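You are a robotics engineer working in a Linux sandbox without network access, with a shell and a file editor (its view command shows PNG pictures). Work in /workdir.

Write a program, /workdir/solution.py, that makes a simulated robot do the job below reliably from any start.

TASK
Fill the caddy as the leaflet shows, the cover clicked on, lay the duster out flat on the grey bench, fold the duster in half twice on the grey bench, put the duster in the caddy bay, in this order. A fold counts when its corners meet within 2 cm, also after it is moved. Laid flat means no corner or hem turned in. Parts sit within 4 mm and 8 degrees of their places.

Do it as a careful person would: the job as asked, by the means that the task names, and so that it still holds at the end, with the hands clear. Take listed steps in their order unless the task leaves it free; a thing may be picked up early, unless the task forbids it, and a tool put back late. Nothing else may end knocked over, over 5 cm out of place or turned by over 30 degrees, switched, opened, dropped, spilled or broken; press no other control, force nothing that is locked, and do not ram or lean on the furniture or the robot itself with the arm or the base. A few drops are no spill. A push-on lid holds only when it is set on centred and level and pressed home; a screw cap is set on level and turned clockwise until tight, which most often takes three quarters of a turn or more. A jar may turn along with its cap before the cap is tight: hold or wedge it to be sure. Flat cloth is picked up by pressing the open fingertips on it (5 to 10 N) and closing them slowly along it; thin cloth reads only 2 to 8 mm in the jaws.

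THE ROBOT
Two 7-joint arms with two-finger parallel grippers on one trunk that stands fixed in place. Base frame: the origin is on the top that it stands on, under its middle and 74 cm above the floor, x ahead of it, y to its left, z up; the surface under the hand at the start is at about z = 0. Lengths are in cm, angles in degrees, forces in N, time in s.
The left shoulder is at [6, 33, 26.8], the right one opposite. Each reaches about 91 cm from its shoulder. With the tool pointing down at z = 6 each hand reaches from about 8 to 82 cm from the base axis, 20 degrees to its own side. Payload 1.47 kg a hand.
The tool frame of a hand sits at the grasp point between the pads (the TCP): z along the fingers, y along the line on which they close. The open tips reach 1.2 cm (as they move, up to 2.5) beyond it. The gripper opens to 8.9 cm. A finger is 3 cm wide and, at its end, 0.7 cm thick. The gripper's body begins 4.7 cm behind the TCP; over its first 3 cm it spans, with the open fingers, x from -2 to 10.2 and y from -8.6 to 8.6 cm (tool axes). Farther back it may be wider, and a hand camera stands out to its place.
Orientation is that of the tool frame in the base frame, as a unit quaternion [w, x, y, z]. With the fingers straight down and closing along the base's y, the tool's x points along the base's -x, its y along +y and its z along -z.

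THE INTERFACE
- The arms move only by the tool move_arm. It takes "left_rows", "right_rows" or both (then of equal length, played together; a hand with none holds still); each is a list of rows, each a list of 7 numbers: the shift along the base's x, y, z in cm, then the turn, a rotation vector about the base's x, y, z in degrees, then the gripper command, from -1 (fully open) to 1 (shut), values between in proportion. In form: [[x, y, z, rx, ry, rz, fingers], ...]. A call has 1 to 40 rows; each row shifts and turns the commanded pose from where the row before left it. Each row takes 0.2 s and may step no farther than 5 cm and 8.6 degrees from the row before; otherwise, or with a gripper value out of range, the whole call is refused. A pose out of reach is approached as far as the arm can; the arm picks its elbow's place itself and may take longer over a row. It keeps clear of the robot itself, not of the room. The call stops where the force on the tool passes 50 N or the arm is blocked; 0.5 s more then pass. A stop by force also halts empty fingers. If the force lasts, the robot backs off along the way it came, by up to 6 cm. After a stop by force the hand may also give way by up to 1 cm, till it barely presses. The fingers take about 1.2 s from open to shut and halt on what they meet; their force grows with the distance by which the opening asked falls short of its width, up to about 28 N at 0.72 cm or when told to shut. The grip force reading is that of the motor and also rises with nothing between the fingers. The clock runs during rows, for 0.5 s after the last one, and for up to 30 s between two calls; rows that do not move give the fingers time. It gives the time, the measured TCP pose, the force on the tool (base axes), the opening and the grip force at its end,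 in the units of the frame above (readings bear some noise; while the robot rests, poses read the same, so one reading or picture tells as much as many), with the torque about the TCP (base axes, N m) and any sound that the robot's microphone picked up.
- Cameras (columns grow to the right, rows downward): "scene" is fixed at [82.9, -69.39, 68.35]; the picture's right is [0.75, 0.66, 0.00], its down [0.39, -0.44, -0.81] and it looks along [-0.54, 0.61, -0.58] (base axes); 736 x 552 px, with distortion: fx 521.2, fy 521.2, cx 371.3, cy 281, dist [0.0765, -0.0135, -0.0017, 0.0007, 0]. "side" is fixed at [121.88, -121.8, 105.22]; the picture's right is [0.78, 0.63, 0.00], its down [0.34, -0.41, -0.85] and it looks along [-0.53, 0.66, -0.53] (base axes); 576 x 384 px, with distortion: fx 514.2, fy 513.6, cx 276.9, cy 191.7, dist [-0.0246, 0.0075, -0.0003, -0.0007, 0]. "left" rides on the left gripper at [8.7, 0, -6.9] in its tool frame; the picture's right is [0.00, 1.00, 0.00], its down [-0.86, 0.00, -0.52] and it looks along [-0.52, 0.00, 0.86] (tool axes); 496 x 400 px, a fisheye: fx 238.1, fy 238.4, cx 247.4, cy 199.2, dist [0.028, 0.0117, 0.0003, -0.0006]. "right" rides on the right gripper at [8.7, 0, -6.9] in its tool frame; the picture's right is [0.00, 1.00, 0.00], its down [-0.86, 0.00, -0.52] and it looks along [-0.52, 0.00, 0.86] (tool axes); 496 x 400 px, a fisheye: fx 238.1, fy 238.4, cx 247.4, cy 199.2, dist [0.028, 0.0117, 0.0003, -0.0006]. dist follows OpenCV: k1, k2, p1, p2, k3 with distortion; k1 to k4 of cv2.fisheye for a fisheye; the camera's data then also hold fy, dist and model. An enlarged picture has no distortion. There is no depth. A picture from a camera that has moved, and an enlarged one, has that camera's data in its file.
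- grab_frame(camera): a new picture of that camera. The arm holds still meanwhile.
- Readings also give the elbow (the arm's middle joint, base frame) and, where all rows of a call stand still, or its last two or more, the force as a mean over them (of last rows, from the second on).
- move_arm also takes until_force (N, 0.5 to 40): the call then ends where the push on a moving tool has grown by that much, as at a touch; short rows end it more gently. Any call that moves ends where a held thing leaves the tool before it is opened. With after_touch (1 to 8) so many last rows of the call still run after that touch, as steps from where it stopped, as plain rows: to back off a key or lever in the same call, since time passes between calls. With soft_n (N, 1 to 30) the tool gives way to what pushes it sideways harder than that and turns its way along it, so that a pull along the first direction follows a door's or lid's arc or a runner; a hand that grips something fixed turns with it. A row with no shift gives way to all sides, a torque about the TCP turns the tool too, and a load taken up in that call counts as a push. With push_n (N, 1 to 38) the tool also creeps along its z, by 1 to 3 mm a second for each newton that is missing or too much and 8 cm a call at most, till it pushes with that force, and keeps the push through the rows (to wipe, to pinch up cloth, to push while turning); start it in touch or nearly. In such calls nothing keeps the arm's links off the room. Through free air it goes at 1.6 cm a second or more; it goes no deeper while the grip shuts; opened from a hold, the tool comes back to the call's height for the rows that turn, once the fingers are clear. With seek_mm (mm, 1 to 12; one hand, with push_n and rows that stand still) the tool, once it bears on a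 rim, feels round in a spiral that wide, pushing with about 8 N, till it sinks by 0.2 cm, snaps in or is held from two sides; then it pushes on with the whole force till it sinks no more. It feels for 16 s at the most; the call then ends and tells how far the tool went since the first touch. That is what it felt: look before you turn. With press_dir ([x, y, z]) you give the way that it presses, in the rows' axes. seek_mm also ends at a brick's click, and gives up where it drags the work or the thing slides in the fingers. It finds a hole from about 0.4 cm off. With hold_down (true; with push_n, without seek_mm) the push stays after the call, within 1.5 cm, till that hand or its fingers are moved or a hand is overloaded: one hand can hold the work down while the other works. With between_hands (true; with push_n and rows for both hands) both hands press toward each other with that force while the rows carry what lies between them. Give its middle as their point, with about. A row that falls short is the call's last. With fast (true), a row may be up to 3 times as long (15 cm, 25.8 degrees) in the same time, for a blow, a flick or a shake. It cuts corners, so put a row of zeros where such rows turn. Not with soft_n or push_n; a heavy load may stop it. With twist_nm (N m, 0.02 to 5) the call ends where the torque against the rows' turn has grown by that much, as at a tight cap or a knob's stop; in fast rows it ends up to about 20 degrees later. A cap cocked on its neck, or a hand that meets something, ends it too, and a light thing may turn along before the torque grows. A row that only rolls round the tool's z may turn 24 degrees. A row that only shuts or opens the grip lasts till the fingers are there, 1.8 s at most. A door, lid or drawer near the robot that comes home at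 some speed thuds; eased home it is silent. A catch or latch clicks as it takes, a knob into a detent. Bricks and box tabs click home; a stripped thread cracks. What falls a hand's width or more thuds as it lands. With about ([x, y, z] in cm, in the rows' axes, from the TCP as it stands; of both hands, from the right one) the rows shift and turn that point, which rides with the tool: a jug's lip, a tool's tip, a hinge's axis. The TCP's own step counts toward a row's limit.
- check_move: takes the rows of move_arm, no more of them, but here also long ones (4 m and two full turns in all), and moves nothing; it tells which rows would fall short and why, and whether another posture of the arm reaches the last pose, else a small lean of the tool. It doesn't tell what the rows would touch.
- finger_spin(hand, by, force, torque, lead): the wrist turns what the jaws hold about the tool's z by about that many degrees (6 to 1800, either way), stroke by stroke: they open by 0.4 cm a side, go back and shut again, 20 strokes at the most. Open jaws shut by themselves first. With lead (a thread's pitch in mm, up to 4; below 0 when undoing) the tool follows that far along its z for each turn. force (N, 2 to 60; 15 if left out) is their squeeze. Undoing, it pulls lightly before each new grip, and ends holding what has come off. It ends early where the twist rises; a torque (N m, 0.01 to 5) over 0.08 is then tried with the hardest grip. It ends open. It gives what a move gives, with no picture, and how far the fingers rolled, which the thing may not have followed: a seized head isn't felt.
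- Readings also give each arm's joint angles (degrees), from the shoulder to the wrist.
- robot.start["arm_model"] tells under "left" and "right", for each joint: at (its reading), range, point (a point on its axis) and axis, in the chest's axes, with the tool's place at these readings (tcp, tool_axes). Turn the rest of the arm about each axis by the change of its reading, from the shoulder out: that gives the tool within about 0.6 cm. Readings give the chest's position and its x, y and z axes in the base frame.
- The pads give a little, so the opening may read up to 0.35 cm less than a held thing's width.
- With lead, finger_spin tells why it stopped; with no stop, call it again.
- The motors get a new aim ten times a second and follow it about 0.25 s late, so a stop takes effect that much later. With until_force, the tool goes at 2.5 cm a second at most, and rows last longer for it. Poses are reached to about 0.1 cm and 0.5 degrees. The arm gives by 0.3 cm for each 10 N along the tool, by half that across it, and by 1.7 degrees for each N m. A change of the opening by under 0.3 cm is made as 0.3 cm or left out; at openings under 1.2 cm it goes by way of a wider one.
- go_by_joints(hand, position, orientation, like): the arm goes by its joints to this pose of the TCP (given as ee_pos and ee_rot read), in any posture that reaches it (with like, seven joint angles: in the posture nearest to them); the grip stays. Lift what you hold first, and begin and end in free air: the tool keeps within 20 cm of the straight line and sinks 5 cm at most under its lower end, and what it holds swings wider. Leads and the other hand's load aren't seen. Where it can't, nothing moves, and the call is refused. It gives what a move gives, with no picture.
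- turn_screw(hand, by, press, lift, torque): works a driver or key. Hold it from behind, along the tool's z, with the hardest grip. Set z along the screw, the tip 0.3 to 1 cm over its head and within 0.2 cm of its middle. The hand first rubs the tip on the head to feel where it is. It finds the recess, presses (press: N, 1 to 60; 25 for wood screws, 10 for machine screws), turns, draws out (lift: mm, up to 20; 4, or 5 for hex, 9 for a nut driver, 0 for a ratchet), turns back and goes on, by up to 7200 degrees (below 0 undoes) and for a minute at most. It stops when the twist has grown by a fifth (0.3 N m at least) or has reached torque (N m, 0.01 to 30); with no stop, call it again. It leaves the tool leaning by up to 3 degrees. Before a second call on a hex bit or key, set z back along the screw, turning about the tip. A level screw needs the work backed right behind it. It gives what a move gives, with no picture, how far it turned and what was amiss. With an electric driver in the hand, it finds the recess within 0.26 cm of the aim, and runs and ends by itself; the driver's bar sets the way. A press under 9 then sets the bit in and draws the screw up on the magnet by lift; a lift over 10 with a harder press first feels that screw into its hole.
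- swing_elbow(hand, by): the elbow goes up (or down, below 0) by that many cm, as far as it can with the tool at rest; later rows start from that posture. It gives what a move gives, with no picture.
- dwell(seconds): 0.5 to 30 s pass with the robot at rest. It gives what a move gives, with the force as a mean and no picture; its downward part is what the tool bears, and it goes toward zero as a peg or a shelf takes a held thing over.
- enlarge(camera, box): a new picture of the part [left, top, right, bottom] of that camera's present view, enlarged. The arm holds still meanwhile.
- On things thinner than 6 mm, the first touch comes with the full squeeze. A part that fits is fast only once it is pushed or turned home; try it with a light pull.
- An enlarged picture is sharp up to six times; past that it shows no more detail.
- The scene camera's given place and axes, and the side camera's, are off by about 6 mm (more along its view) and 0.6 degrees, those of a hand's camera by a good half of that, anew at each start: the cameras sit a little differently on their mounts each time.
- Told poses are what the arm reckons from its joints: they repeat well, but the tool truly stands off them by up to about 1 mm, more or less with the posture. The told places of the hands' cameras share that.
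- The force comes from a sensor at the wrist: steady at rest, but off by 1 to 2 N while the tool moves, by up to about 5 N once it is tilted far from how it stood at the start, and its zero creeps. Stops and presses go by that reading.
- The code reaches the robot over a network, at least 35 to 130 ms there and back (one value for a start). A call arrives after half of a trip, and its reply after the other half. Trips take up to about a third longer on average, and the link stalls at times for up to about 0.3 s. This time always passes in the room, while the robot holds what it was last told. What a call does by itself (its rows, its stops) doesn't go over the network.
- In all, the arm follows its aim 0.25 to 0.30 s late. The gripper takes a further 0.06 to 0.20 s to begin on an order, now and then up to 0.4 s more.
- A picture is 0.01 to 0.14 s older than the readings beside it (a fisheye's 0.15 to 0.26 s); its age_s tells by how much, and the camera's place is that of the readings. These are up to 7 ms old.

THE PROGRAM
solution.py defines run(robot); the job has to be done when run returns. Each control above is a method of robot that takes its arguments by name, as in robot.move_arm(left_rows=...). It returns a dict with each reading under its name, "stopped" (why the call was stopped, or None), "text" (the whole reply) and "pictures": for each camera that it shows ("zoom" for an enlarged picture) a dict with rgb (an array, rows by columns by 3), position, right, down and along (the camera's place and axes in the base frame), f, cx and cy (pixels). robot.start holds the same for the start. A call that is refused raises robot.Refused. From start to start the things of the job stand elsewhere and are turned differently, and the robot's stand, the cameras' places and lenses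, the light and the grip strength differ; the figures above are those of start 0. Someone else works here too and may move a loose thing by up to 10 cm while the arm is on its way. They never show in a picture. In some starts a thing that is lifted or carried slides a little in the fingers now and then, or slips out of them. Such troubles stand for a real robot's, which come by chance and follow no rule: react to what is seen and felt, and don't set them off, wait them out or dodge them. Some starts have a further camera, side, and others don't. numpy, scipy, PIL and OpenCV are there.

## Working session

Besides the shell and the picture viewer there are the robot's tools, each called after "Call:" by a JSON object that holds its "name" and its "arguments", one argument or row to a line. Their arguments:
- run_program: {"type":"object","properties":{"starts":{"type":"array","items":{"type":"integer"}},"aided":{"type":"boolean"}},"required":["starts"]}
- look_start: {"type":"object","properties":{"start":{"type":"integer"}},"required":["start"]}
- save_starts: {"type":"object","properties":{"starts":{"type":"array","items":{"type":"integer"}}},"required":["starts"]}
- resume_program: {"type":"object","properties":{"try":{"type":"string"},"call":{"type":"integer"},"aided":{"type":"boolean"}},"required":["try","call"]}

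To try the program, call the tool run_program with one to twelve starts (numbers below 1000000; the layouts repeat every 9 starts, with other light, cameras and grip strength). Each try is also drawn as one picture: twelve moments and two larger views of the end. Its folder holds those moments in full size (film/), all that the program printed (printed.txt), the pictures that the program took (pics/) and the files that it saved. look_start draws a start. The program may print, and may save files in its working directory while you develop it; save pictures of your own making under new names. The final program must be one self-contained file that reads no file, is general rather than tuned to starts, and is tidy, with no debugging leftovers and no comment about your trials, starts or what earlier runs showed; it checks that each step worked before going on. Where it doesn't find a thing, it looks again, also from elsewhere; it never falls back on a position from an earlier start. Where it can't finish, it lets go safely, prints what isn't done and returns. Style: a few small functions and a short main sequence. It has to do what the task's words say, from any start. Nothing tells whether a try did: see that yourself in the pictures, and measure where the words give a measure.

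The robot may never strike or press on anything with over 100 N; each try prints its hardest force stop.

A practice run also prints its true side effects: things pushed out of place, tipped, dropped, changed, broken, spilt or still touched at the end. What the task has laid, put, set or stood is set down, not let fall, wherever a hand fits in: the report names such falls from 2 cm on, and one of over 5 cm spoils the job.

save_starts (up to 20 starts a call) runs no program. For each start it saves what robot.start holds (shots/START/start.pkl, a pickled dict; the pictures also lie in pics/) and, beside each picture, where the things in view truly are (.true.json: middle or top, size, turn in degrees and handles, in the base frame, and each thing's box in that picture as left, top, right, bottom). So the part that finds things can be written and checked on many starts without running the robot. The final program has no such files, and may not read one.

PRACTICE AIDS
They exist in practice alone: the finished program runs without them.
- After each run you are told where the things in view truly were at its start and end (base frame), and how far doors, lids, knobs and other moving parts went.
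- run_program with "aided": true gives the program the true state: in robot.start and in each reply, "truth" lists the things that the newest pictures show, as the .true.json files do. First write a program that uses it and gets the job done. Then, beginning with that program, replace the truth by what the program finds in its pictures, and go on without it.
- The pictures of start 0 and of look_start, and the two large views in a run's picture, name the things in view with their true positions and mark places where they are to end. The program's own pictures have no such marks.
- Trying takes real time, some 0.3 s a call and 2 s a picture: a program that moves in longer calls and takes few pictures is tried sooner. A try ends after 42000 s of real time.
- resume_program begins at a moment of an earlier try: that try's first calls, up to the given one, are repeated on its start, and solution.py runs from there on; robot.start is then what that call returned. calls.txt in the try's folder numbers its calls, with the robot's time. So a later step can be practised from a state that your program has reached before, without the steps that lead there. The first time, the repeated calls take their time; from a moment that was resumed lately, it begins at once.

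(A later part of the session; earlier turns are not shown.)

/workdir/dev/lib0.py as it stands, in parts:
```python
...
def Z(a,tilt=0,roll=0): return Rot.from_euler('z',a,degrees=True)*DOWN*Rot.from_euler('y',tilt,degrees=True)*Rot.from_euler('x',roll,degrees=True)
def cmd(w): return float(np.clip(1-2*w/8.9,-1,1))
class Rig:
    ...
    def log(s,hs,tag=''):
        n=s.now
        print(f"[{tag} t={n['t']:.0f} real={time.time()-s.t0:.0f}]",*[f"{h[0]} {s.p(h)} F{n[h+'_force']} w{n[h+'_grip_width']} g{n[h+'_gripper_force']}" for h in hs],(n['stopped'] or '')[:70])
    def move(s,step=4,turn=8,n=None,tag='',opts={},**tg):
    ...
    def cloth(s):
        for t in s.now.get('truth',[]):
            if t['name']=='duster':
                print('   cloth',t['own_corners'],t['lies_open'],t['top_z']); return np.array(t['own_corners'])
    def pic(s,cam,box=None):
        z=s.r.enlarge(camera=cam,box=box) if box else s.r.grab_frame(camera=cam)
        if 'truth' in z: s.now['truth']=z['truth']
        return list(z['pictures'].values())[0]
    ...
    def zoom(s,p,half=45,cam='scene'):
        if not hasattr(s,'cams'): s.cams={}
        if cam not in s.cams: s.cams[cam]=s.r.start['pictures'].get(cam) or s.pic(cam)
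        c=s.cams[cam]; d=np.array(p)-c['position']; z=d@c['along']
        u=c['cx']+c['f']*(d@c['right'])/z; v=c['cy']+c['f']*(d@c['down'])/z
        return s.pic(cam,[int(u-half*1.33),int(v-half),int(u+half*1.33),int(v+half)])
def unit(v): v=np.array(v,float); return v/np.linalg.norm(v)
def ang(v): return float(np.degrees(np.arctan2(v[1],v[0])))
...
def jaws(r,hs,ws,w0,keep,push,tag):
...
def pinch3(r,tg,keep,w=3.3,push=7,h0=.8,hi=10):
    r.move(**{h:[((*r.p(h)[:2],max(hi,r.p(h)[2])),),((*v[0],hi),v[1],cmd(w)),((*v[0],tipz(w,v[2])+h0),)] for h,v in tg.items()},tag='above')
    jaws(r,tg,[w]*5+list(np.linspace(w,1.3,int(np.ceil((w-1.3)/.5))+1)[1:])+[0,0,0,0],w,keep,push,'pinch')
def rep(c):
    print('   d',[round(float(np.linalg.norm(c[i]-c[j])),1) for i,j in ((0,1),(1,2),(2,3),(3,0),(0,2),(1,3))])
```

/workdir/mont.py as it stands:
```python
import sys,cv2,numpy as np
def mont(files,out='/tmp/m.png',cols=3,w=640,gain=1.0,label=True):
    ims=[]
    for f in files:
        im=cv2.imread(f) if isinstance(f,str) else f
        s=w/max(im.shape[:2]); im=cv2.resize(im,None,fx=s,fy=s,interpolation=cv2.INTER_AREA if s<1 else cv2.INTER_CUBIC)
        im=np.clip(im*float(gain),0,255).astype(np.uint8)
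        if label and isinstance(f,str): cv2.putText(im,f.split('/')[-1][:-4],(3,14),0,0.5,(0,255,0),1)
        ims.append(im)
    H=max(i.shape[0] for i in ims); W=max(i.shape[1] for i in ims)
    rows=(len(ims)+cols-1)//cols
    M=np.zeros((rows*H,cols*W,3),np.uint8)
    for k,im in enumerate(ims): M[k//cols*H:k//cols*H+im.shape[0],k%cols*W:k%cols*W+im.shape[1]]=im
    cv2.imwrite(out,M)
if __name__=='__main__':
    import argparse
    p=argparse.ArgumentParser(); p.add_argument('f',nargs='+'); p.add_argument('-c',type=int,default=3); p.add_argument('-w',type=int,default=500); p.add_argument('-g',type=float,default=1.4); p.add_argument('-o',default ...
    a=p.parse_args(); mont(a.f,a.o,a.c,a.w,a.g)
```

View /tmp/m.png

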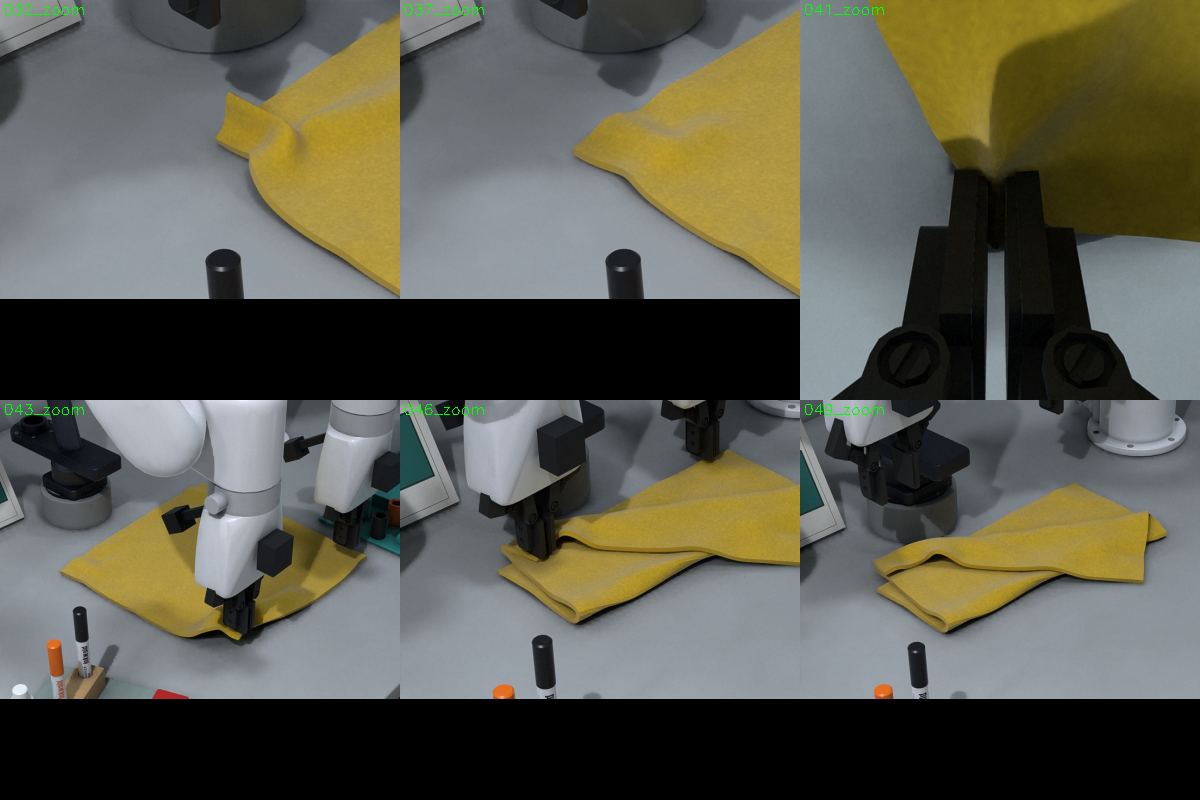

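```bash
cd /workdir
sed -n 20,30p runs/010_start0/calls.txt
cat > dev/e6.py <<'EOF'
def run(robot):
    r=Rig(robot)
    r.log=lambda *a:None
    import io,contextlib
    def cl():
        r.now=robot.dwell(seconds=.5)
        with contextlib.redirect_stdout(io.StringIO()): return r.cloth()
    r.move(left=((38,16,10),),right=((38,-10,10),))
    for w,a,ins,push in [(4.5,.5,0,9),(4.5,1.0,0,9),(5.5,.6,0,9),(3.5,.6,0,10),(4.5,.6,.5,9),(7,.6,0,9),(4.5,0,0,9),(4.5,.6,-.5,9),(4.0,.7,0,9),(5,.8,0,6),(5,.8,0,12)]:
        c=cl()
        e=unit(c[3,:2]-c[2,:2]); n=np.array([-e[1],e[0]])
        side=a+w/2
        R=Z(ang(-n)); keep={'left':-e,'right':e}
        pinch3(r,{'left':(c[3,:2]-side*e+ins*n,R,0),'right':(c[2,:2]+side*e+ins*n,R,0)},keep,w=w,push=push,hi=6)
        w1=[r.now[h+'_grip_width'] for h in keep]; z1=[r.p(h)[2] for h in keep]
        p={h:r.p(h) for h in keep}
        r.move(**{h:(p[h]+[*(n*1.5),4],) for h in keep},step=1.5)
        c1=cl(); w2=[r.now[h+'_grip_width'] for h in keep]; g2=[r.now[h+'_gripper_force'] for h in keep]
        rel=[c1[i]-r.p(h) for i,h in((3,'left'),(2,'right'))]
        r.move(**{h:(p[h]+[0,0,.25],) for h in keep},step=1.5)
        jaws(r,keep,[0,0,0]+list(np.linspace(1.5,w,4)),0,keep,3,'open')
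        r.move(**{h:(p[h]+[0,0,3.5],) for h in keep},step=2)
        c2=cl()
        print((w,a,ins,push),'w',w1,w2,'g',g2,'rel',*rel,'back',(c2-c)[3],(c2-c)[2],round(np.linalg.norm(c2[3]-c2[2]),1))
    r.zoom((34,3,1),70)
EOF
cat dev/lib0.py dev/e6.py > solution.py
```

```text
20 51.5 s move_arm
21 51.6 s enlarge
22 51.6 s grab_frame
23 51.7 s enlarge
24 54.0 s move_arm
25 56.6 s move_arm
26 58.2 s move_arm
27 58.3 s enlarge
28 61.7 s move_arm
29 64.9 s move_arm
30 65.0 s enlarge
```

Call:
{"name": "resume_program", "arguments": {
  "try": "runs/010_start0",
  "call": 27,
  "aided": true
}}

```text
start 0: the program ran to its end; ended at 223 s after 102 calls; force stops 0; side effects: none; picture: runs/011_start0/film.png
truly, at the start (base frame, cm): pump bottle middle [33.5, -36.5, 6.6], turned 111.0 degrees; slim black marker middle [29.2, -25.3, 6.9], turned 111.0 degrees; slim orange marker middle [31.2, -30.4, 6.9], turned 111.0 degrees; red eraser middle [39.7, -24.6, 2.5], turned 111.0 degrees; pump cover middle [43.2, -33.9, 2.6], turned 111.0 degrees; duster middle [27.4, 2.8, 2.0], its own corners [[36.1, 7.5, 0.3], [35.7, -2.5, 0.4], [17.6, -3.1, 0.3], [26.1, 14.9, 0.6]], 29% lying open; grey bench top [12.6, -2.0, 0.0], turned -90.0 degrees; caddy bay top [37.6, 39.0, 0.6], turned 90.0 degrees; cleaning caddy middle [37.6, 35.0, 2.0], turned 90.0 degrees; small parts board middle [36.4, -30.1, 1.9], turned 111.0 degrees
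truly, at the end (base frame, cm): pump bottle middle [33.5, -36.5, 6.6], turned 111.0 degrees; slim black marker middle [29.2, -25.3, 6.9], turned 111.0 degrees; slim orange marker middle [31.2, -30.4, 6.9], turned 111.0 degrees; red eraser middle [39.7, -24.6, 2.5], turned 111.0 degrees; pump cover middle [43.2, -33.9, 2.6], turned 111.0 degrees; duster middle [27.0, 3.0, 0.4], its own corners [[13.4, 17.9, 0.5], [12.7, -11.5, 0.3], [41.6, -10.3, 0.3], [42.2, 15.8, 0.7]], 95% lying open; grey bench top [12.6, -2.0, 0.0], turned -90.0 degrees; caddy bay top [37.6, 39.0, 0.6], turned 90.0 degrees; cleaning caddy middle [37.6, 35.0, 2.0], turned 90.0 degrees; small parts board middle [36.4, -30.1, 1.9], turned 111.0 degrees
(4.5, 0.5, 0, 9) w [0.36, 0.4] [0.36, 0.4] g [27.5, 27.9] rel [ 0.03  0.62 -3.88] [-0.04 -0.56 -3.96] back [ 0.2 -0.2 -0.3] [0.3 0.2 0. ] 29.2
(4.5, 1.0, 0, 9) w [0.4, 0.4] [0.4, 0.4] g [28.1, 28.0] rel [-0.06  0.85 -3.87] [-0.09 -0.66 -3.85] back [ 0.1 -0.8  0. ] [0.2 0.7 0. ] 27.7
(5.5, 0.6, 0, 9) w [0.44, 1.0] [0.44, 0.96] g [17.5, 26.4] rel [-0.83  0.68 -3.9 ] [ 0.09 -0.59 -3.94] back [ 0.1 -0.1  0. ] [ 0.3 -0.4  0. ] 28.0
(3.5, 0.6, 0, 10) w [0.4, 0.4] [0.4, 0.36] g [28.1, 8.5] rel [-0.46  1.28 -3.56] [-0.53 -1.12 -3.96] back [0.  0.4 0. ] [0.5 0.2 0. ] 28.2
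(4.5, 0.6, 0.5, 9) w [0.48, 0.4] [0.44, 0.4] g [28.1, 28.1] rel [ 0.5   1.06 -3.77] [ 0.67 -0.7  -3.96] back [ 0.5 -0.4  0. ] [0.4 0.3 0. ] 27.5
(7, 0.6, 0, 9) w [0.68, 0.64] [0.68, 0.6] g [21.9, 6.7] rel [ 0.04  0.86 -3.96] [-0.01 -0.4  -4.05] back [ 0.4 -0.5  0.2] [0.3 0.2 0. ] 26.8
(4.5, 0, 0, 9) w [0.48, 0.4] [0.48, 0.4] g [27.7, 27.9] rel [ 0.26  1.16 -3.8 ] [ 0.39 -1.53 -5.23] back [ 0.4 -0.1 -0.2] [0.4 0.2 0.4] 26.5
(4.5, 0.6, -0.5, 9) w [0.48, 0.4] [0.48, 0.36] g [28.2, 27.8] rel [-0.92  0.54 -3.74] [-0.41 -0.61 -3.85] back [0.3 0.5 0.1] [ 0.3  0.3 -0.4] 26.7
(4.0, 0.7, 0, 9) w [0.44, 0.4] [0.44, 0.4] g [17.0, 27.4] rel [ 0.06  0.9  -3.78] [ 0.06 -0.74 -3.86] back [0.3 0.  0.1] [ 0.2 -0.1  0. ] 26.8
(5, 0.8, 0, 6) w [0.44, 1.0] [0.44, 0.96] g [28.1, 26.5] rel [ 0.22  0.89 -3.82] [ 0.16 -0.66 -3.91] back [ 0.7 -0.8 -0.1] [ 0.2 -0.2  0. ] 26.2
(5, 0.8, 0, 12) w [0.48, 0.96] [0.44, 0.92] g [27.9, 26.6] rel [ 0.31  0.8  -3.85] [ 0.01 -0.7  -3.89] back [ 1.2 -0.3  0.2] [ 0.4 -0.2  0. ] 26.1
```

```bash
cd /workdir; d=$(ls -d runs/* | tail -1); head -n 4 $d/printed.txt | cut -c1-250
```

```text
(4.5, 0.5, 0, 9) w [0.36, 0.4] [0.36, 0.4] g [27.5, 27.9] rel [ 0.03  0.62 -3.88] [-0.04 -0.56 -3.96] back [ 0.2 -0.2 -0.3] [0.3 0.2 0. ] 29.2
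(4.5, 1.0, 0, 9) w [0.4, 0.4] [0.4, 0.4] g [28.1, 28.0] rel [-0.06  0.85 -3.87] [-0.09 -0.66 -3.85] back [ 0.1 -0.8  0. ] [0.2 0.7 0. ] 27.7
(5.5, 0.6, 0, 9) w [0.44, 1.0] [0.44, 0.96] g [17.5, 26.4] rel [-0.83  0.68 -3.9 ] [ 0.09 -0.59 -3.94] back [ 0.1 -0.1  0. ] [ 0.3 -0.4  0. ] 28.0
(3.5, 0.6, 0, 10) w [0.4, 0.4] [0.4, 0.36] g [28.1, 8.5] rel [-0.46  1.28 -3.56] [-0.53 -1.12 -3.96] back [0.  0.4 0. ] [0.5 0.2 0. ] 28.2
```

```bash
cd /workdir
cat >> dev/lib0.py <<'EOF'
def quiet(r):
    import io,contextlib
    r.now=r.r.dwell(seconds=.5)
    return r.cloth()
def fold1(r,c,zrel=4.3,w=4.5,a=.5,over=0):
    e=unit(c[3,:2]-c[2,:2]); n=np.array([-e[1],e[0]])
    R=Z(ang(-n)); keep={'left':-e,'right':e}; side=a+w/2
    pinch3(r,{'left':(c[3,:2]-side*e,R,0),'right':(c[2,:2]+side*e,R,0)},keep,w=w,push=9)
    A={h:r.p(h)[:2] for h in keep}
    m=(c[0,:2]+c[1,:2])/2+n*over; e2=unit(c[0,:2]-c[1,:2])
    B={'left':m+e2*12.0,'right':m-e2*12.0}
    S={'left':c[3,:2]-2.9*e,'right':c[2,:2]+2.9*e}
    P=lambda h,f,z:((*(S[h]+(B[h]-S[h])*f),z),)
    r.move(**{h:[P(h,.03,6),P(h,.2,10),P(h,.5,13),P(h,.8,10),P(h,.97,6),P(h,1,zrel)] for h in A},step=1.5)
    r.zoom((12,-5,3),50);r.cloth()
    r.move(**{h:(None,None,cmd(3)) for h in A},n=1)
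    r.move(**{h:(r.p(h)+[0,0,10],) for h in A},step=2)
    r.zoom((14,0,3),70);c=r.cloth();rep(c); return c
EOF
cat > dev/e7.py <<'EOF'
def run(robot):
    r=Rig(robot)
    c=quiet(r)
    c=fold1(r,c)
    r.move(right=((30,-25,25),))
    e=unit(c[0,:2]-c[1,:2]); n=np.array([e[1],-e[0]])
    p=(c[0,:2]+c[3,:2])/2+n*7.2; q=(c[1,:2]+c[2,:2])/2+n*7.2
    R=Z(ang(e))
    pinch3(r,{'left':(p-.3*e,R,0)},{'left':(0,0)},w=5,push=10,h0=1.3)
    r.pic('left',[150,120,350,320])
    P=lambda f,z:((*(p+(q-p)*f),z),)
    r.move(left=[P(.03,6),P(.2,11),P(.5,14)],step=1.5)
    r.zoom((16,3,6),60);r.cloth()
    r.move(left=[P(.8,11),P(.97,7),P(1,5)],step=1.5)
    r.zoom((16,-5,3),50);r.cloth()
    r.move(left=(None,None,cmd(3)),n=1)
    r.move(left=(r.p('left')+[0,0,10],),step=2)
    r.zoom((16,-5,3),50);c=r.cloth();rep(c)
EOF
cat dev/lib0.py dev/e7.py > solution.py
```

```text
(no output)
```

Call:
{"name": "resume_program", "arguments": {
  "try": "runs/010_start0",
  "call": 27,
  "aided": true
}}

```text
start 0: the program ran to its end; ended at 97 s after 20 calls; force stops 0; side effects: duster is still touched; picture: runs/012_start0/film.png
truly, at the start (base frame, cm): pump bottle middle [33.5, -36.5, 6.6], turned 111.0 degrees; slim black marker middle [29.2, -25.3, 6.9], turned 111.0 degrees; slim orange marker middle [31.2, -30.4, 6.9], turned 111.0 degrees; red eraser middle [39.7, -24.6, 2.5], turned 111.0 degrees; pump cover middle [43.2, -33.9, 2.6], turned 111.0 degrees; duster middle [27.4, 2.8, 2.0], its own corners [[36.1, 7.5, 0.3], [35.7, -2.5, 0.4], [17.6, -3.1, 0.3], [26.1, 14.9, 0.6]], 29% lying open; grey bench top [12.6, -2.0, 0.0], turned -90.0 degrees; caddy bay top [37.6, 39.0, 0.6], turned 90.0 degrees; cleaning caddy middle [37.6, 35.0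, 2.0], turned 90.0 degrees; small parts board middle [36.4, -30.1, 1.9], turned 111.0 degrees
truly, at the end (base frame, cm): pump bottle middle [33.5, -36.5, 6.6], turned 111.0 degrees; slim black marker middle [29.2, -25.3, 6.9], turned 111.0 degrees; slim orange marker middle [31.2, -30.4, 6.9], turned 111.0 degrees; red eraser middle [39.7, -24.6, 2.5], turned 111.0 degrees; pump cover middle [43.2, -33.9, 2.6], turned 111.0 degrees; duster middle [11.6, 3.2, 0.7], its own corners [[8.5, 17.8, 0.3], [8.8, -11.8, 0.3], [0.8, -10.0, 1.8], [1.4, 17.3, 0.5]], 55% lying open; grey bench top [12.6, -2.0, 0.0], turned -90.0 degrees; caddy bay top [37.6, 39.0, 0.6], turned 90.0 degrees; small parts board middle [36.4, -30.1, 1.9], turned 111.0 degrees; caddy leaflet middle [-15.2, -26.8, 13.3], turned 85.0 degrees
   cloth [[8.7, 17.3, 0.4], [9.0, -11.3, 0.3], [38.1, -11.5, 0.3], [38.0, 18.1, 0.7]] 0.99 1.2
[above t=62 real=3] l [37.93 15.3   3.17] F[0.2, 0.0, 0.3] w4.49 g0.0 r [38.12 -8.79  3.16] F[-0.2, 0.2, 0.4] w4.45 g0.1 
[pinch t=66 real=17] l [38.05 13.05  2.78] F[-0.9, 1.4, 9.4] w0.4 g27.9 r [38.25 -6.49  2.81] F[0.2, -1.0, 8.1] w0.4 g28.4 
[ t=73 real=47] l [ 8.72 14.4   4.23] F[0.2, -14.5, 0.2] w0.4 g27.8 r [ 8.86 -8.05  4.31] F[0.2, 14.5, 0.2] w0.44 g28.3 
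   cloth [[8.4, 17.9, 0.3], [8.8, -11.8, 0.3], [9.2, -9.3, 1.2], [9.1, 15.5, 1.2]] 0.45 3.2
[ t=76 real=60] l [ 8.81 14.03  4.34] F[0.0, -0.1, -0.1] w3.0 g0.0 r [ 8.92 -7.65  4.48] F[-0.1, 0.1, 0.2] w3.0 g0.1 
[ t=77 real=64] l [ 8.5  14.97 13.95] F[0.0, -0.1, 0.0] w3.0 g0.0 r [ 8.78 -9.1  13.83] F[-0.1, -0.1, 0.2] w3.0 g0.1 
   cloth [[8.4, 17.8, 0.3], [8.8, -11.8, 0.3], [0.8, -10.0, 1.8], [1.2, 17.2, 0.5]] 0.56 3.2
   d [29.6, 8.3, 27.2, 7.2, 28.9, 30.0]
[ t=80 real=69] r [ 29.97 -24.95  25.02] F[0.2, -0.1, 0.1] w3.0 g0.1 
[above t=84 real=78] l [12.04 16.99  3.57] F[0.1, -0.1, 0.1] w5.08 g0.0 
[pinch t=85 real=82] l [12.13 16.88  3.31] F[0.0, 0.2, 0.5] w5.01 g0.1 
[ t=89 real=90] l [11.94  3.51 13.94] F[0.0, -0.1, 0.0] w0.0 g22.3 
   cloth [[8.5, 17.8, 0.3], [8.8, -11.8, 0.3], [0.8, -10.0, 1.8], [1.4, 17.3, 0.5]] 0.55 3.2
[ t=94 real=100] l [ 11.98 -10.85   5.02] F[-0.1, -0.3, 0.0] w0.0 g22.0 
   cloth [[8.5, 17.8, 0.3], [8.8, -11.8, 0.3], [0.8, -10.0, 1.8], [1.4, 17.3, 0.5]] 0.55 3.2
[ t=95 real=104] l [ 11.96 -10.83   5.02] F[-0.1, -0.2, 0.2] w3.0 g0.0 
[ t=97 real=108] l [ 12.02 -10.87  15.02] F[-0.3, -0.3, 0.0] w3.0 g0.1 
   cloth [[8.5, 17.8, 0.3], [8.8, -11.8, 0.3], [0.8, -10.0, 1.8], [1.4, 17.3, 0.5]] 0.55 3.2
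   d [29.6, 8.3, 27.3, 7.1, 28.9, 30.0]
```

```bash
cd /workdir; d=$(ls -d runs/* | tail -1); python3 mont.py $(ls $d/pics/*zoom.png | tail -6) -w 400 -c 3; head -n 4 $d/printed.txt | cut -c1-150
```

```text
   cloth [[8.7, 17.3, 0.4], [9.0, -11.3, 0.3], [38.1, -11.5, 0.3], [38.0, 18.1, 0.7]] 0.99 1.2
[above t=62 real=3] l [37.93 15.3   3.17] F[0.2, 0.0, 0.3] w4.49 g0.0 r [38.12 -8.79  3.16] F[-0.2, 0.2, 0.4] w4.45 g0.1 
[pinch t=66 real=17] l [38.05 13.05  2.78] F[-0.9, 1.4, 9.4] w0.4 g27.9 r [38.25 -6.49  2.81] F[0.2, -1.0, 8.1] w0.4 g28.4 
[ t=73 real=47] l [ 8.72 14.4   4.23] F[0.2, -14.5, 0.2] w0.4 g27.8 r [ 8.86 -8.05  4.31] F[0.2, 14.5, 0.2] w0.44 g28.3 
```

View /tmp/m.png

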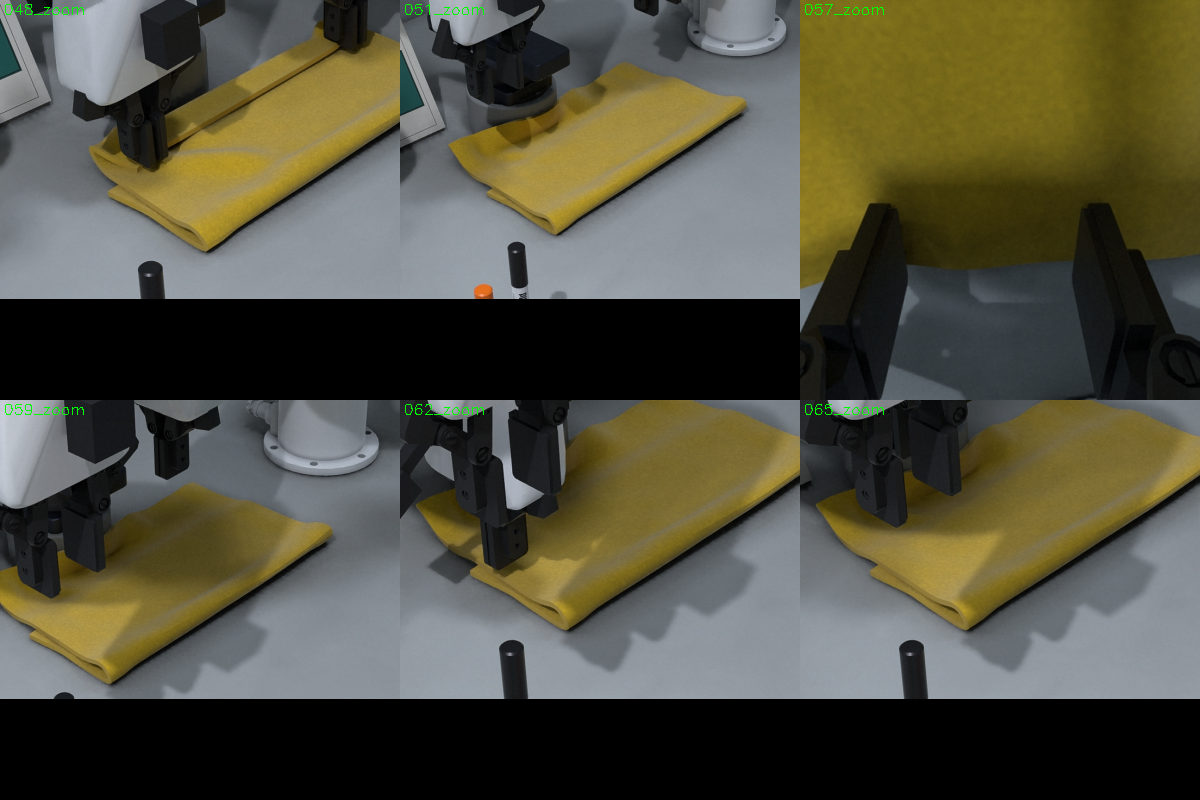

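```bash
cd /workdir
python3 - <<'EOF'
s=open('/workdir/dev/lib0.py').read()
s=s.replace("(n['stopped'] or '')[:70])","(n['stopped'] or '')[:70],*[l[:200] for l in n['text'].split('\\n') if not l.startswith(('t:','left_','right_','chest','hardest','stops so','stopped','left joints','right joints'))])")
s+='''
def fold(r,c,i,j,k,l,t0=0,t1=50,short=3,zrel=4.5,w=4.5,a=.5,ins=0,half=10.7):
    # carries corners i (left hand), j (right hand) onto k, l ; camera trails
    e=unit(c[i,:2]-c[j,:2]); n=np.array([-e[1],e[0]])
    if n@(c[k,:2]-c[i,:2])<0: n=-n
    yaw=ang(n); keep={'left':-e,'right':e}; side=a+w/2
    def pose(tip,z,t):
        R=Z(yaw,t); return (np.r_[tip,z]-R.apply([0,0,2.45]),R)
    tg={}
    for h,q in (('left',c[i,:2]-side*e),('right',c[j,:2]+side*e)):
        p,R=pose(q+ins*n,0,t0); tg[h]=(p[:2],R,t0)
    pinch3(r,tg,keep,w=w,push=9)
    S={h:(r.p(h)+r.R(h).apply([0,0,2.45]))[:2] for h in keep}
    m=(c[k,:2]+c[l,:2])/2-n*short; e2=unit(c[k,:2]-c[l,:2])
    B={'left':m+e2*half,'right':m-e2*half}
    P=lambda h,f,z,u:pose(S[h]+(B[h]-S[h])*f,z,t0+(t1-t0)*u)
    r.move(**{h:[P(h,.03,3.5,.1),P(h,.2,8,.4),P(h,.5,11,.8),P(h,.8,8,1),P(h,1,zrel,1)] for h in S},step=1.5)
    r.zoom((*B['right'],3),50);r.cloth()
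    r.move(**{h:(None,None,cmd(3)) for h in S},n=1)
    r.move(**{h:(r.p(h)+[*(n*4),8],) for h in S},step=2)
    r.move(**{h:(r.p(h)+[0,0,5],Z(yaw)) for h in S})
    r.zoom((*m,1),70);c=r.cloth();print('  err',c[i]-c[k],c[j]-c[l]); return c
'''
open('/workdir/dev/lib0.py','w').write(s)
EOF
cat > dev/e7.py <<'EOF'
def run(robot):
    r=Rig(robot)
    c=quiet(r)
    print(Z(0,30).apply([0,0,1]))
    c=fold(r,c,0,1,3,2,t0=-15,t1=50,zrel=3)
    r.move(right=((35,-25,25),))
    e=unit(c[3,:2]-c[2,:2]); n=np.array([-e[1],e[0]])
    p=(c[0,:2]+c[3,:2])/2+n*7.2; q=(c[1,:2]+c[2,:2])/2+n*7.2
    R=Z(ang(e))
    pinch3(r,{'left':(p-.3*e,R,0)},{'left':(0,0)},w=5,push=10,h0=1.3)
    r.pic('left',[150,120,350,320])
    r.move(left=(r.p('left')+[0,-2,6],),step=1.5)
    r.zoom((*p,3),50);r.cloth()
EOF
cat dev/lib0.py dev/e7.py > solution.py; python3 -c "
exec(open('/workdir/dev/lib0.py').read()); print(Z(0,30).apply([0,0,1]))"
```

```text
[-0.5   0.   -0.87]
```

Call:
{"name": "resume_program", "arguments": {
  "try": "runs/010_start0",
  "call": 27,
  "aided": true
}}

```text
start 0: the program ran to its end; ended at 90 s after 16 calls; force stops 1, the hardest at 60 N; side effects: duster is still touched; picture: runs/013_start0/film.png
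truly, at the start (base frame, cm): pump bottle middle [33.5, -36.5, 6.6], turned 111.0 degrees; slim black marker middle [29.2, -25.3, 6.9], turned 111.0 degrees; slim orange marker middle [31.2, -30.4, 6.9], turned 111.0 degrees; red eraser middle [39.7, -24.6, 2.5], turned 111.0 degrees; pump cover middle [43.2, -33.9, 2.6], turned 111.0 degrees; duster middle [27.4, 2.8, 2.0], its own corners [[36.1, 7.5, 0.3], [35.7, -2.5, 0.4], [17.6, -3.1, 0.3], [26.1, 14.9, 0.6]], 29% lying open; grey bench top [12.6, -2.0, 0.0], turned -90.0 degrees; caddy bay top [37.6, 39.0, 0.6], turned 90.0 degrees; cleaning caddy middle [37.6, 35.0, 2.0], turned 90.0 degrees; small parts board middle [36.4, -30.1, 1.9], turned 111.0 degrees
truly, at the end (base frame, cm): pump bottle middle [33.5, -36.5, 6.6], turned 111.0 degrees; slim black marker middle [29.2, -25.3, 6.9], turned 111.0 degrees; slim orange marker middle [31.2, -30.4, 6.9], turned 111.0 degrees; red eraser middle [39.7, -24.6, 2.5], turned 111.0 degrees; pump cover middle [43.2, -33.9, 2.6], turned 111.0 degrees; duster middle [32.2, 2.7, 2.0], its own corners [[34.0, 15.8, 0.7], [40.3, -10.2, 1.6], [38.8, -11.6, 0.3], [33.1, 16.2, 0.3]], 41% lying open; grey bench top [12.6, -2.0, 0.0], turned -90.0 degrees; caddy bay top [37.6, 39.0, 0.6], turned 90.0 degrees; cleaning caddy middle [37.6, 35.0, 2.0], turned 90.0 degrees; small parts board middle [36.4, -30.1, 1.9], turned 111.0 degrees
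   cloth [[8.7, 17.3, 0.4], [9.0, -11.3, 0.3], [38.1, -11.5, 0.3], [38.0, 18.1, 0.7]] 0.99 1.2
[-0.5   0.   -0.87]
[above t=62 real=3] l [ 8.01 14.54  3.41] F[0.2, -0.1, 0.3] w4.49 g0.0 r [ 8.31 -8.49  3.48] F[0.1, -0.2, 0.5] w4.45 g0.1 
[pinch t=66 real=13] l [ 8.29 12.24  2.81] F[-0.2, 0.3, 1.8] w0.48 g10.5 r [ 8.43 -6.23  2.82] F[0.5, -0.6, 1.6] w0.4 g28.4 stopped in row 16 (right hand): the force on the tool passed its limit
[ t=72 real=36] l [36.8  13.98  4.64] F[-0.6, -1.5, 0.8] w0.36 g27.8 r [37.03 -7.35  4.57] F[-0.2, 1.4, 0.2] w0.4 g28.3 
   cloth [[33.6, 14.8, 2.6], [33.6, -7.7, 2.3], [38.9, -11.7, 0.3], [38.4, 18.1, 0.8]] 0.48 3.7
[ t=73 real=44] l [36.82 13.93  4.58] F[-0.1, 0.0, 0.0] w2.96 g0.0 r [36.95 -7.42  4.54] F[-0.1, 0.3, -0.1] w3.0 g0.1 
[ t=75 real=48] l [40.87 14.01 12.64] F[-0.4, -0.1, -0.1] w2.96 g0.0 r [40.99 -7.47 12.6 ] F[-0.2, 0.5, -0.3] w3.0 g0.0 
[ t=77 real=49] l [40.78 14.06 17.58] F[0.1, 0.0, 0.1] w2.96 g0.1 r [41.   -7.4  17.54] F[-0.3, 0.0, 0.4] w3.0 g0.0 
   cloth [[39.7, 16.8, 0.8], [40.3, -10.2, 1.7], [38.9, -11.7, 0.3], [38.4, 18.1, 0.7]] 0.51 2.3
  err [ 1.3 -1.3  0.1] [1.4 1.5 1.4]
[ t=79 real=51] r [ 34.97 -25.02  24.97] F[0.1, 0.1, 0.1] w3.0 g0.1 
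[above t=83 real=54] l [31.81 17.08  3.55] F[0.0, -0.1, 0.2] w4.97 g0.0 
[pinch t=89 real=73] l [31.83 16.94  3.08] F[-2.6, 0.3, 11.7] w0.96 g27.2 
[ t=90 real=80] l [31.8  15.05  8.74] F[0.0, -0.2, -0.2] w0.96 g26.3 
   cloth [[34.0, 15.7, 0.7], [40.3, -10.2, 1.6], [38.8, -11.6, 0.3], [33.1, 16.2, 0.3]] 0.41 7.8
```

```bash
cd /workdir; d=$(ls -d runs/* | tail -1); python3 mont.py $(ls $d/pics/*zoom.png | tail -4) -w 400 -c 4; head -n 4 $d/printed.txt | cut -c1-350
```

```text
   cloth [[8.7, 17.3, 0.4], [9.0, -11.3, 0.3], [38.1, -11.5, 0.3], [38.0, 18.1, 0.7]] 0.99 1.2
[-0.5   0.   -0.87]
[above t=62 real=3] l [ 8.01 14.54  3.41] F[0.2, -0.1, 0.3] w4.49 g0.0 r [ 8.31 -8.49  3.48] F[0.1, -0.2, 0.5] w4.45 g0.1 
[pinch t=66 real=13] l [ 8.29 12.24  2.81] F[-0.2, 0.3, 1.8] w0.48 g10.5 r [ 8.43 -6.23  2.82] F[0.5, -0.6, 1.6] w0.4 g28.4 stopped in row 16 (right hand): the force on the tool passed its limit
```

View /tmp/m.png

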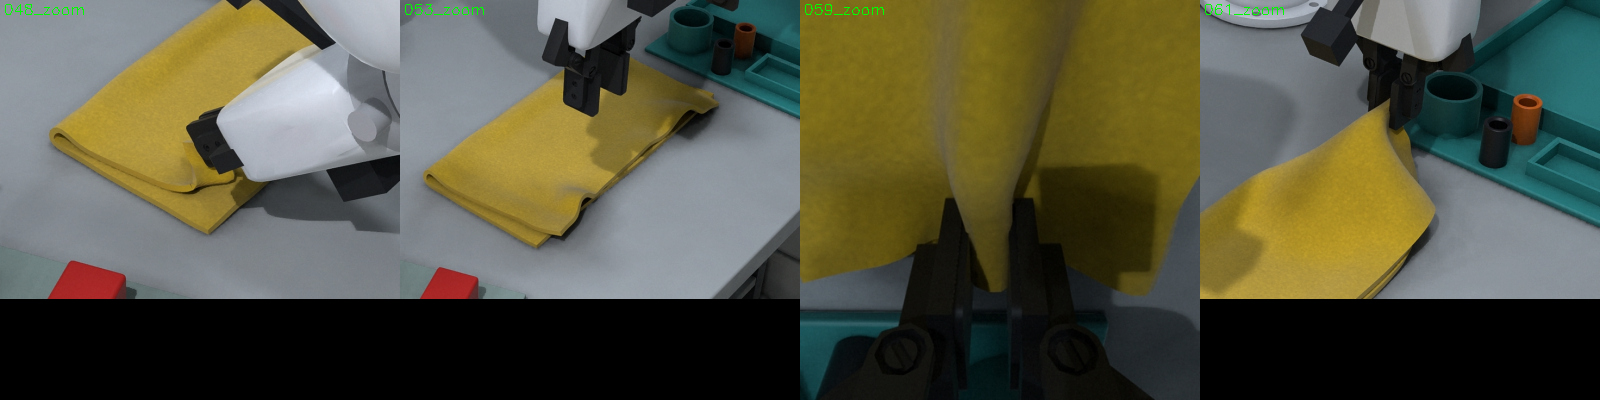

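```bash
cd /workdir
sed -n 28,42p runs/013_start0/calls.txt | tr '\n' ';'
cat >> dev/lib0.py <<'EOF'
def wipe(r,tg,push=3,hi=8,z=3.9):
    # tg: hand -> (xy0, xy1, R)
    r.move(**{h:[((*r.p(h)[:2],max(hi,r.p(h)[2])),),((*v[0],hi),v[2],1.0),((*v[0],z),)] for h,v in tg.items()},tag='above')
    n=12
    r.now=r.r.move_arm(**{h+'_rows':[[0,0,0,0,0,0,1]]*5+[[*map(float,(v[1]-v[0])/n),0,0,0,0,1]]*n for h,v in tg.items()},push_n=push)
    r.log(tg,'wipe')
    r.move(**{h:(r.p(h)+[0,0,6],) for h in tg},step=2)
def fold2(r,h,p,q,t0=-15,t1=50,short=4.3,zrel=3.5,w=5,push=10):
    n=unit(q-p); yaw=ang(n); q=q-n*short
    def pose(tip,z,t):
        R=Z(yaw,t); return (np.r_[tip,z]-R.apply([0,0,2.45]),R)
    pp,R=pose(p,0,t0)
    pinch3(r,{h:(pp[:2],R,t0)},{h:(0,0)},w=w,push=push,h0=1.3)
    P=lambda f,z,u:pose(p+(q-p)*f,z,t0+(t1-t0)*u)
    r.move(**{h:[P(.03,3.5,.1),P(.2,8,.4),P(.5,11,.8),P(.8,8,1),P(1,zrel,1)]},step=1.5)
    r.zoom((*q,3),50);r.cloth()
    r.move(**{h:(None,None,cmd(3))},n=1)
    r.move(**{h:[(r.p(h)+[*(n*4),8],),(r.p(h)+[*(n*4),13],Z(yaw))]},step=2)
    r.zoom((*q,1),50);c=r.cloth();rep(c); return c
EOF
cat > dev/e8.py <<'EOF'
def run(robot):
    r=Rig(robot)
    c=quiet(r)
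    e=unit(c[3,:2]-c[2,:2]); n=np.array([e[1],-e[0]]); R=Z(ang(n))
    a=c[3,:2]-n*.2; b=c[2,:2]-n*.2
    wipe(r,{'left':(a-6*e,a-.3*e,R),'right':(b+6*e,b+.3*e,R)})
    r.zoom((36,3,1),70);c=r.cloth();print('  err',c[0]-c[3],c[1]-c[2])
    r.move(left=((35,25,25),),right=((35,-8,15),Z(0)))
    p=(c[1,:2]+c[2,:2])/2-n*7.2; q=(c[0,:2]+c[3,:2])/2-n*7.2
    r.move(right=((35,-22,25),Z(0)),left=((33,17,15),Z(0)))
    r.r.go_by_joints(hand='left',position=[32,17,18],orientation=[float(x) for x in np.roll(Z(-90).as_quat(),1)],like=[40,-10,-10,125,0,60,110])
    r.now=robot.dwell(seconds=.5); r.log(['left']);print(r.now['left_joint angles'])
    c=fold2(r,'left',q,p)
EOF
cat dev/lib0.py dev/e8.py > solution.py
```

```text
28 59.4 s dwell;29 62.4 s move_arm;30 65.9 s move_arm;31 71.8 s move_arm;32 71.8 s grab_frame;33 71.9 s enlarge;34 73.3 s move_arm;35 75.0 s move_arm;36 77.0 s move_arm;37 77.1 s enlarge;38 79.0 s move_arm;39 82.7 s move_arm;40 88.7 s move_arm;41 88.8 s enlarge;42 90.4 s move_arm;
```

Call:
{"name": "resume_program", "arguments": {
  "try": "runs/013_start0",
  "call": 37,
  "aided": true
}}

```text
start 0: the program ran to its end; ended at 109 s after 17 calls; force stops 1, the hardest at 60 N; side effects: none; picture: runs/014_start0/film.png
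truly, at the start (base frame, cm): pump bottle middle [33.5, -36.5, 6.6], turned 111.0 degrees; slim black marker middle [29.2, -25.3, 6.9], turned 111.0 degrees; slim orange marker middle [31.2, -30.4, 6.9], turned 111.0 degrees; red eraser middle [39.7, -24.6, 2.5], turned 111.0 degrees; pump cover middle [43.2, -33.9, 2.6], turned 111.0 degrees; duster middle [27.4, 2.8, 2.0], its own corners [[36.1, 7.5, 0.3], [35.7, -2.5, 0.4], [17.6, -3.1, 0.3], [26.1, 14.9, 0.6]], 29% lying open; grey bench top [12.6, -2.0, 0.0], turned -90.0 degrees; caddy bay top [37.6, 39.0, 0.6], turned 90.0 degrees; cleaning caddy middle [37.6, 35.0, 2.0], turned 90.0 degrees; small parts board middle [36.4, -30.1, 1.9], turned 111.0 degrees
truly, at the end (base frame, cm): pump bottle middle [33.5, -36.5, 6.6], turned 111.0 degrees; slim black marker middle [29.2, -25.3, 6.9], turned 111.0 degrees; slim orange marker middle [31.2, -30.4, 6.9], turned 111.0 degrees; red eraser middle [39.7, -24.6, 2.5], turned 111.0 degrees; pump cover middle [43.2, -33.9, 2.6], turned 111.0 degrees; duster middle [32.2, 1.0, 1.3], its own corners [[37.7, 9.5, 3.0], [40.0, -11.2, 1.2], [38.9, -11.5, 0.3], [31.6, 12.3, 0.4]], 38% lying open; grey bench top [12.6, -2.0, 0.0], turned -90.0 degrees; caddy bay top [37.6, 39.0, 0.6], turned 90.0 degrees; small parts board middle [36.4, -30.1, 1.9], turned 111.0 degrees; cleaning caddy middle [37.6, 35.0, 2.0], turned 90.0 degrees
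   cloth [[39.7, 16.8, 0.8], [40.3, -10.2, 1.7], [38.9, -11.7, 0.3], [38.4, 18.1, 0.7]] 0.51 2.3
[above t=80 real=3] l [38.26 12.13  3.85] F[0.1, 0.1, -0.2] w0.0 g20.9 r [38.55 -5.7   3.87] F[0.0, -0.1, 0.2] w0.0 g21.1 
[wipe t=84 real=22] l [38.17 17.78  3.09] F[0.6, -2.2, 2.7] w0.0 g20.8 r [ 38.7  -11.28   3.11] F[0.4, 2.7, 2.7] w0.0 g21.8 
[ t=85 real=25] l [38.1  17.74  9.03] F[0.1, -0.1, 0.0] w0.0 g21.0 r [ 38.73 -11.39   9.08] F[0.4, 0.1, 0.4] w0.0 g21.6 
   cloth [[39.4, 18.3, 1.0], [40.0, -11.3, 1.2], [38.9, -11.6, 0.3], [38.2, 18.2, 0.5]] 0.51 1.8
  err [1.2 0.1 0.5] [1.1 0.3 0.9]
[ t=87 real=28] l [35.07 25.03 24.95] F[0.4, -0.1, 0.3] w0.0 g21.5 r [34.92 -7.9  14.96] F[-0.1, 0.2, -0.2] w0.0 g21.2 
[ t=89 real=30] r [ 35.1  -22.01  24.94] F[0.2, 0.3, 0.2] w0.0 g20.9 l [32.96 16.97 14.98] F[-0.1, -0.2, 0.1] w0.0 g21.5 
[ t=96 real=35] l [32.   16.96 17.97] F[0.0, -0.2, 0.3] w0.0 g21.0 
[16.9, -30.6, 14.2, 152.6, 8.3, 57.5, 114.6]
[above t=97 real=36] l [31.57 18.79  3.9 ] F[0.2, -0.2, 0.3] w5.01 g0.0 
[pinch t=103 real=57] l [31.71 18.36  2.87] F[-0.2, 0.3, 9.2] w0.92 g27.3 
[ t=107 real=71] l [31.79  3.18 12.31] F[0.2, -0.1, -0.1] w0.92 g26.5  left hand out of reach, approached as far as the arm can: row 15 (row 15: the arm would meet the other arm; short by 0.5 cm and 1.0 degrees)
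   cloth [[34.1, 9.2, 7.4], [40.0, -11.2, 1.2], [38.9, -11.5, 0.3], [31.1, 9.4, 6.1]] 0.33 11.3
[ t=108 real=76] l [31.77  3.18 12.31] F[0.1, -0.1, 0.2] w3.04 g0.1 
[ t=109 real=77] l [31.84  3.11 12.4 ] F[0.1, -0.1, 0.2] w3.04 g0.1  left hand out of reach, approached as far as the arm can: row 1 (row 1: the arm would meet the other arm; short by 1.7 cm and 0.0 degrees)
   cloth [[37.7, 9.5, 3.0], [40.0, -11.2, 1.2], [38.9, -11.5, 0.3], [31.6, 12.3, 0.4]] 0.38 6.5
   d [20.9, 1.5, 24.9, 7.2, 21.2, 25.0]
```

```bash
cd /workdir; d=$(ls -d runs/* | tail -1); python3 mont.py $(ls $d/pics/*zoom.png | tail -3) -w 450 -c 3; head -n 3 $d/printed.txt | cut -c1-250
```

```text
   cloth [[39.7, 16.8, 0.8], [40.3, -10.2, 1.7], [38.9, -11.7, 0.3], [38.4, 18.1, 0.7]] 0.51 2.3
[above t=80 real=3] l [38.26 12.13  3.85] F[0.1, 0.1, -0.2] w0.0 g20.9 r [38.55 -5.7   3.87] F[0.0, -0.1, 0.2] w0.0 g21.1 
[wipe t=84 real=22] l [38.17 17.78  3.09] F[0.6, -2.2, 2.7] w0.0 g20.8 r [ 38.7  -11.28   3.11] F[0.4, 2.7, 2.7] w0.0 g21.8 
```

View /tmp/m.png

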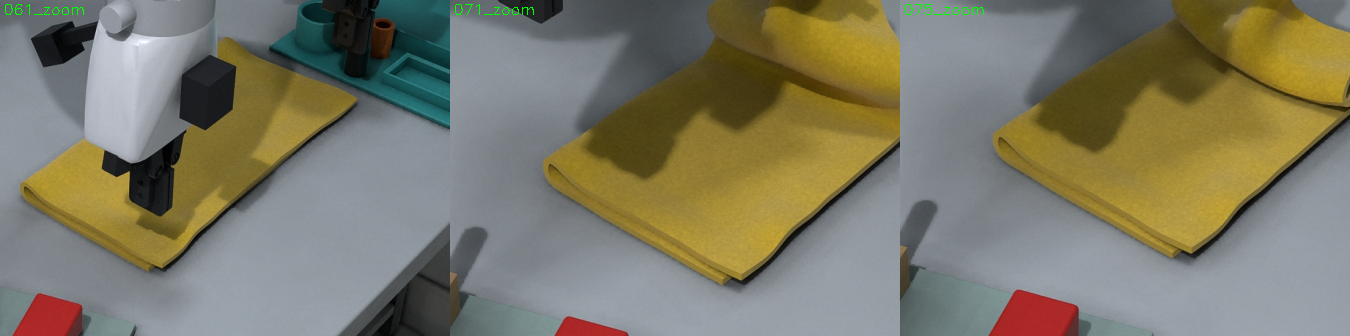

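```bash
cd /workdir
sed -n 38,48p runs/014_start0/calls.txt | tr '\n' ';'
cat > dev/e8.py <<'EOF'
def spread(r,h,p,R,push=3,z=4.6,w=7):
    r.move(**{h:[((*p,9),R,1.0),((*p,z),)]},tag='above')
    jaws(r,[h],[0]*5+list(np.linspace(1.5,w,7)),0,{h:(0,0)},push,'spread')
    r.move(**{h:(r.p(h)+[0,0,6],)},step=2)
def run(robot):
    r=Rig(robot)
    c=quiet(r)
    e=unit(c[3,:2]-c[2,:2]); n=np.array([e[1],-e[0]]); R=Z(ang(n))
    p=(c[1,:2]+c[2,:2])/2-n*7.2; q=(c[0,:2]+c[3,:2])/2-n*7.2
    r.move(right=[((38,-12,25),),((38,-50,28),Z(-60))],left=((33,17,18),Z(0)))
    r.r.go_by_joints(hand='left',position=[32,17,18],orientation=[float(x) for x in np.roll(Z(-90).as_quat(),1)],like=[40,-10,-10,125,0,60,110])
    r.now=robot.dwell(seconds=.5)
    c=fold2(r,'left',q,p,t0=0,t1=35,short=5,zrel=4)
EOF
cat dev/lib0.py dev/e8.py > solution.py
```

```text
38 78.1 s dwell;39 80.0 s move_arm;40 84.0 s move_arm;41 85.2 s move_arm;42 85.3 s grab_frame;43 85.3 s enlarge;44 87.0 s move_arm;45 89.4 s move_arm;46 94.5 s go_by_joints;47 95.6 s dwell;48 97.4 s move_arm;
```

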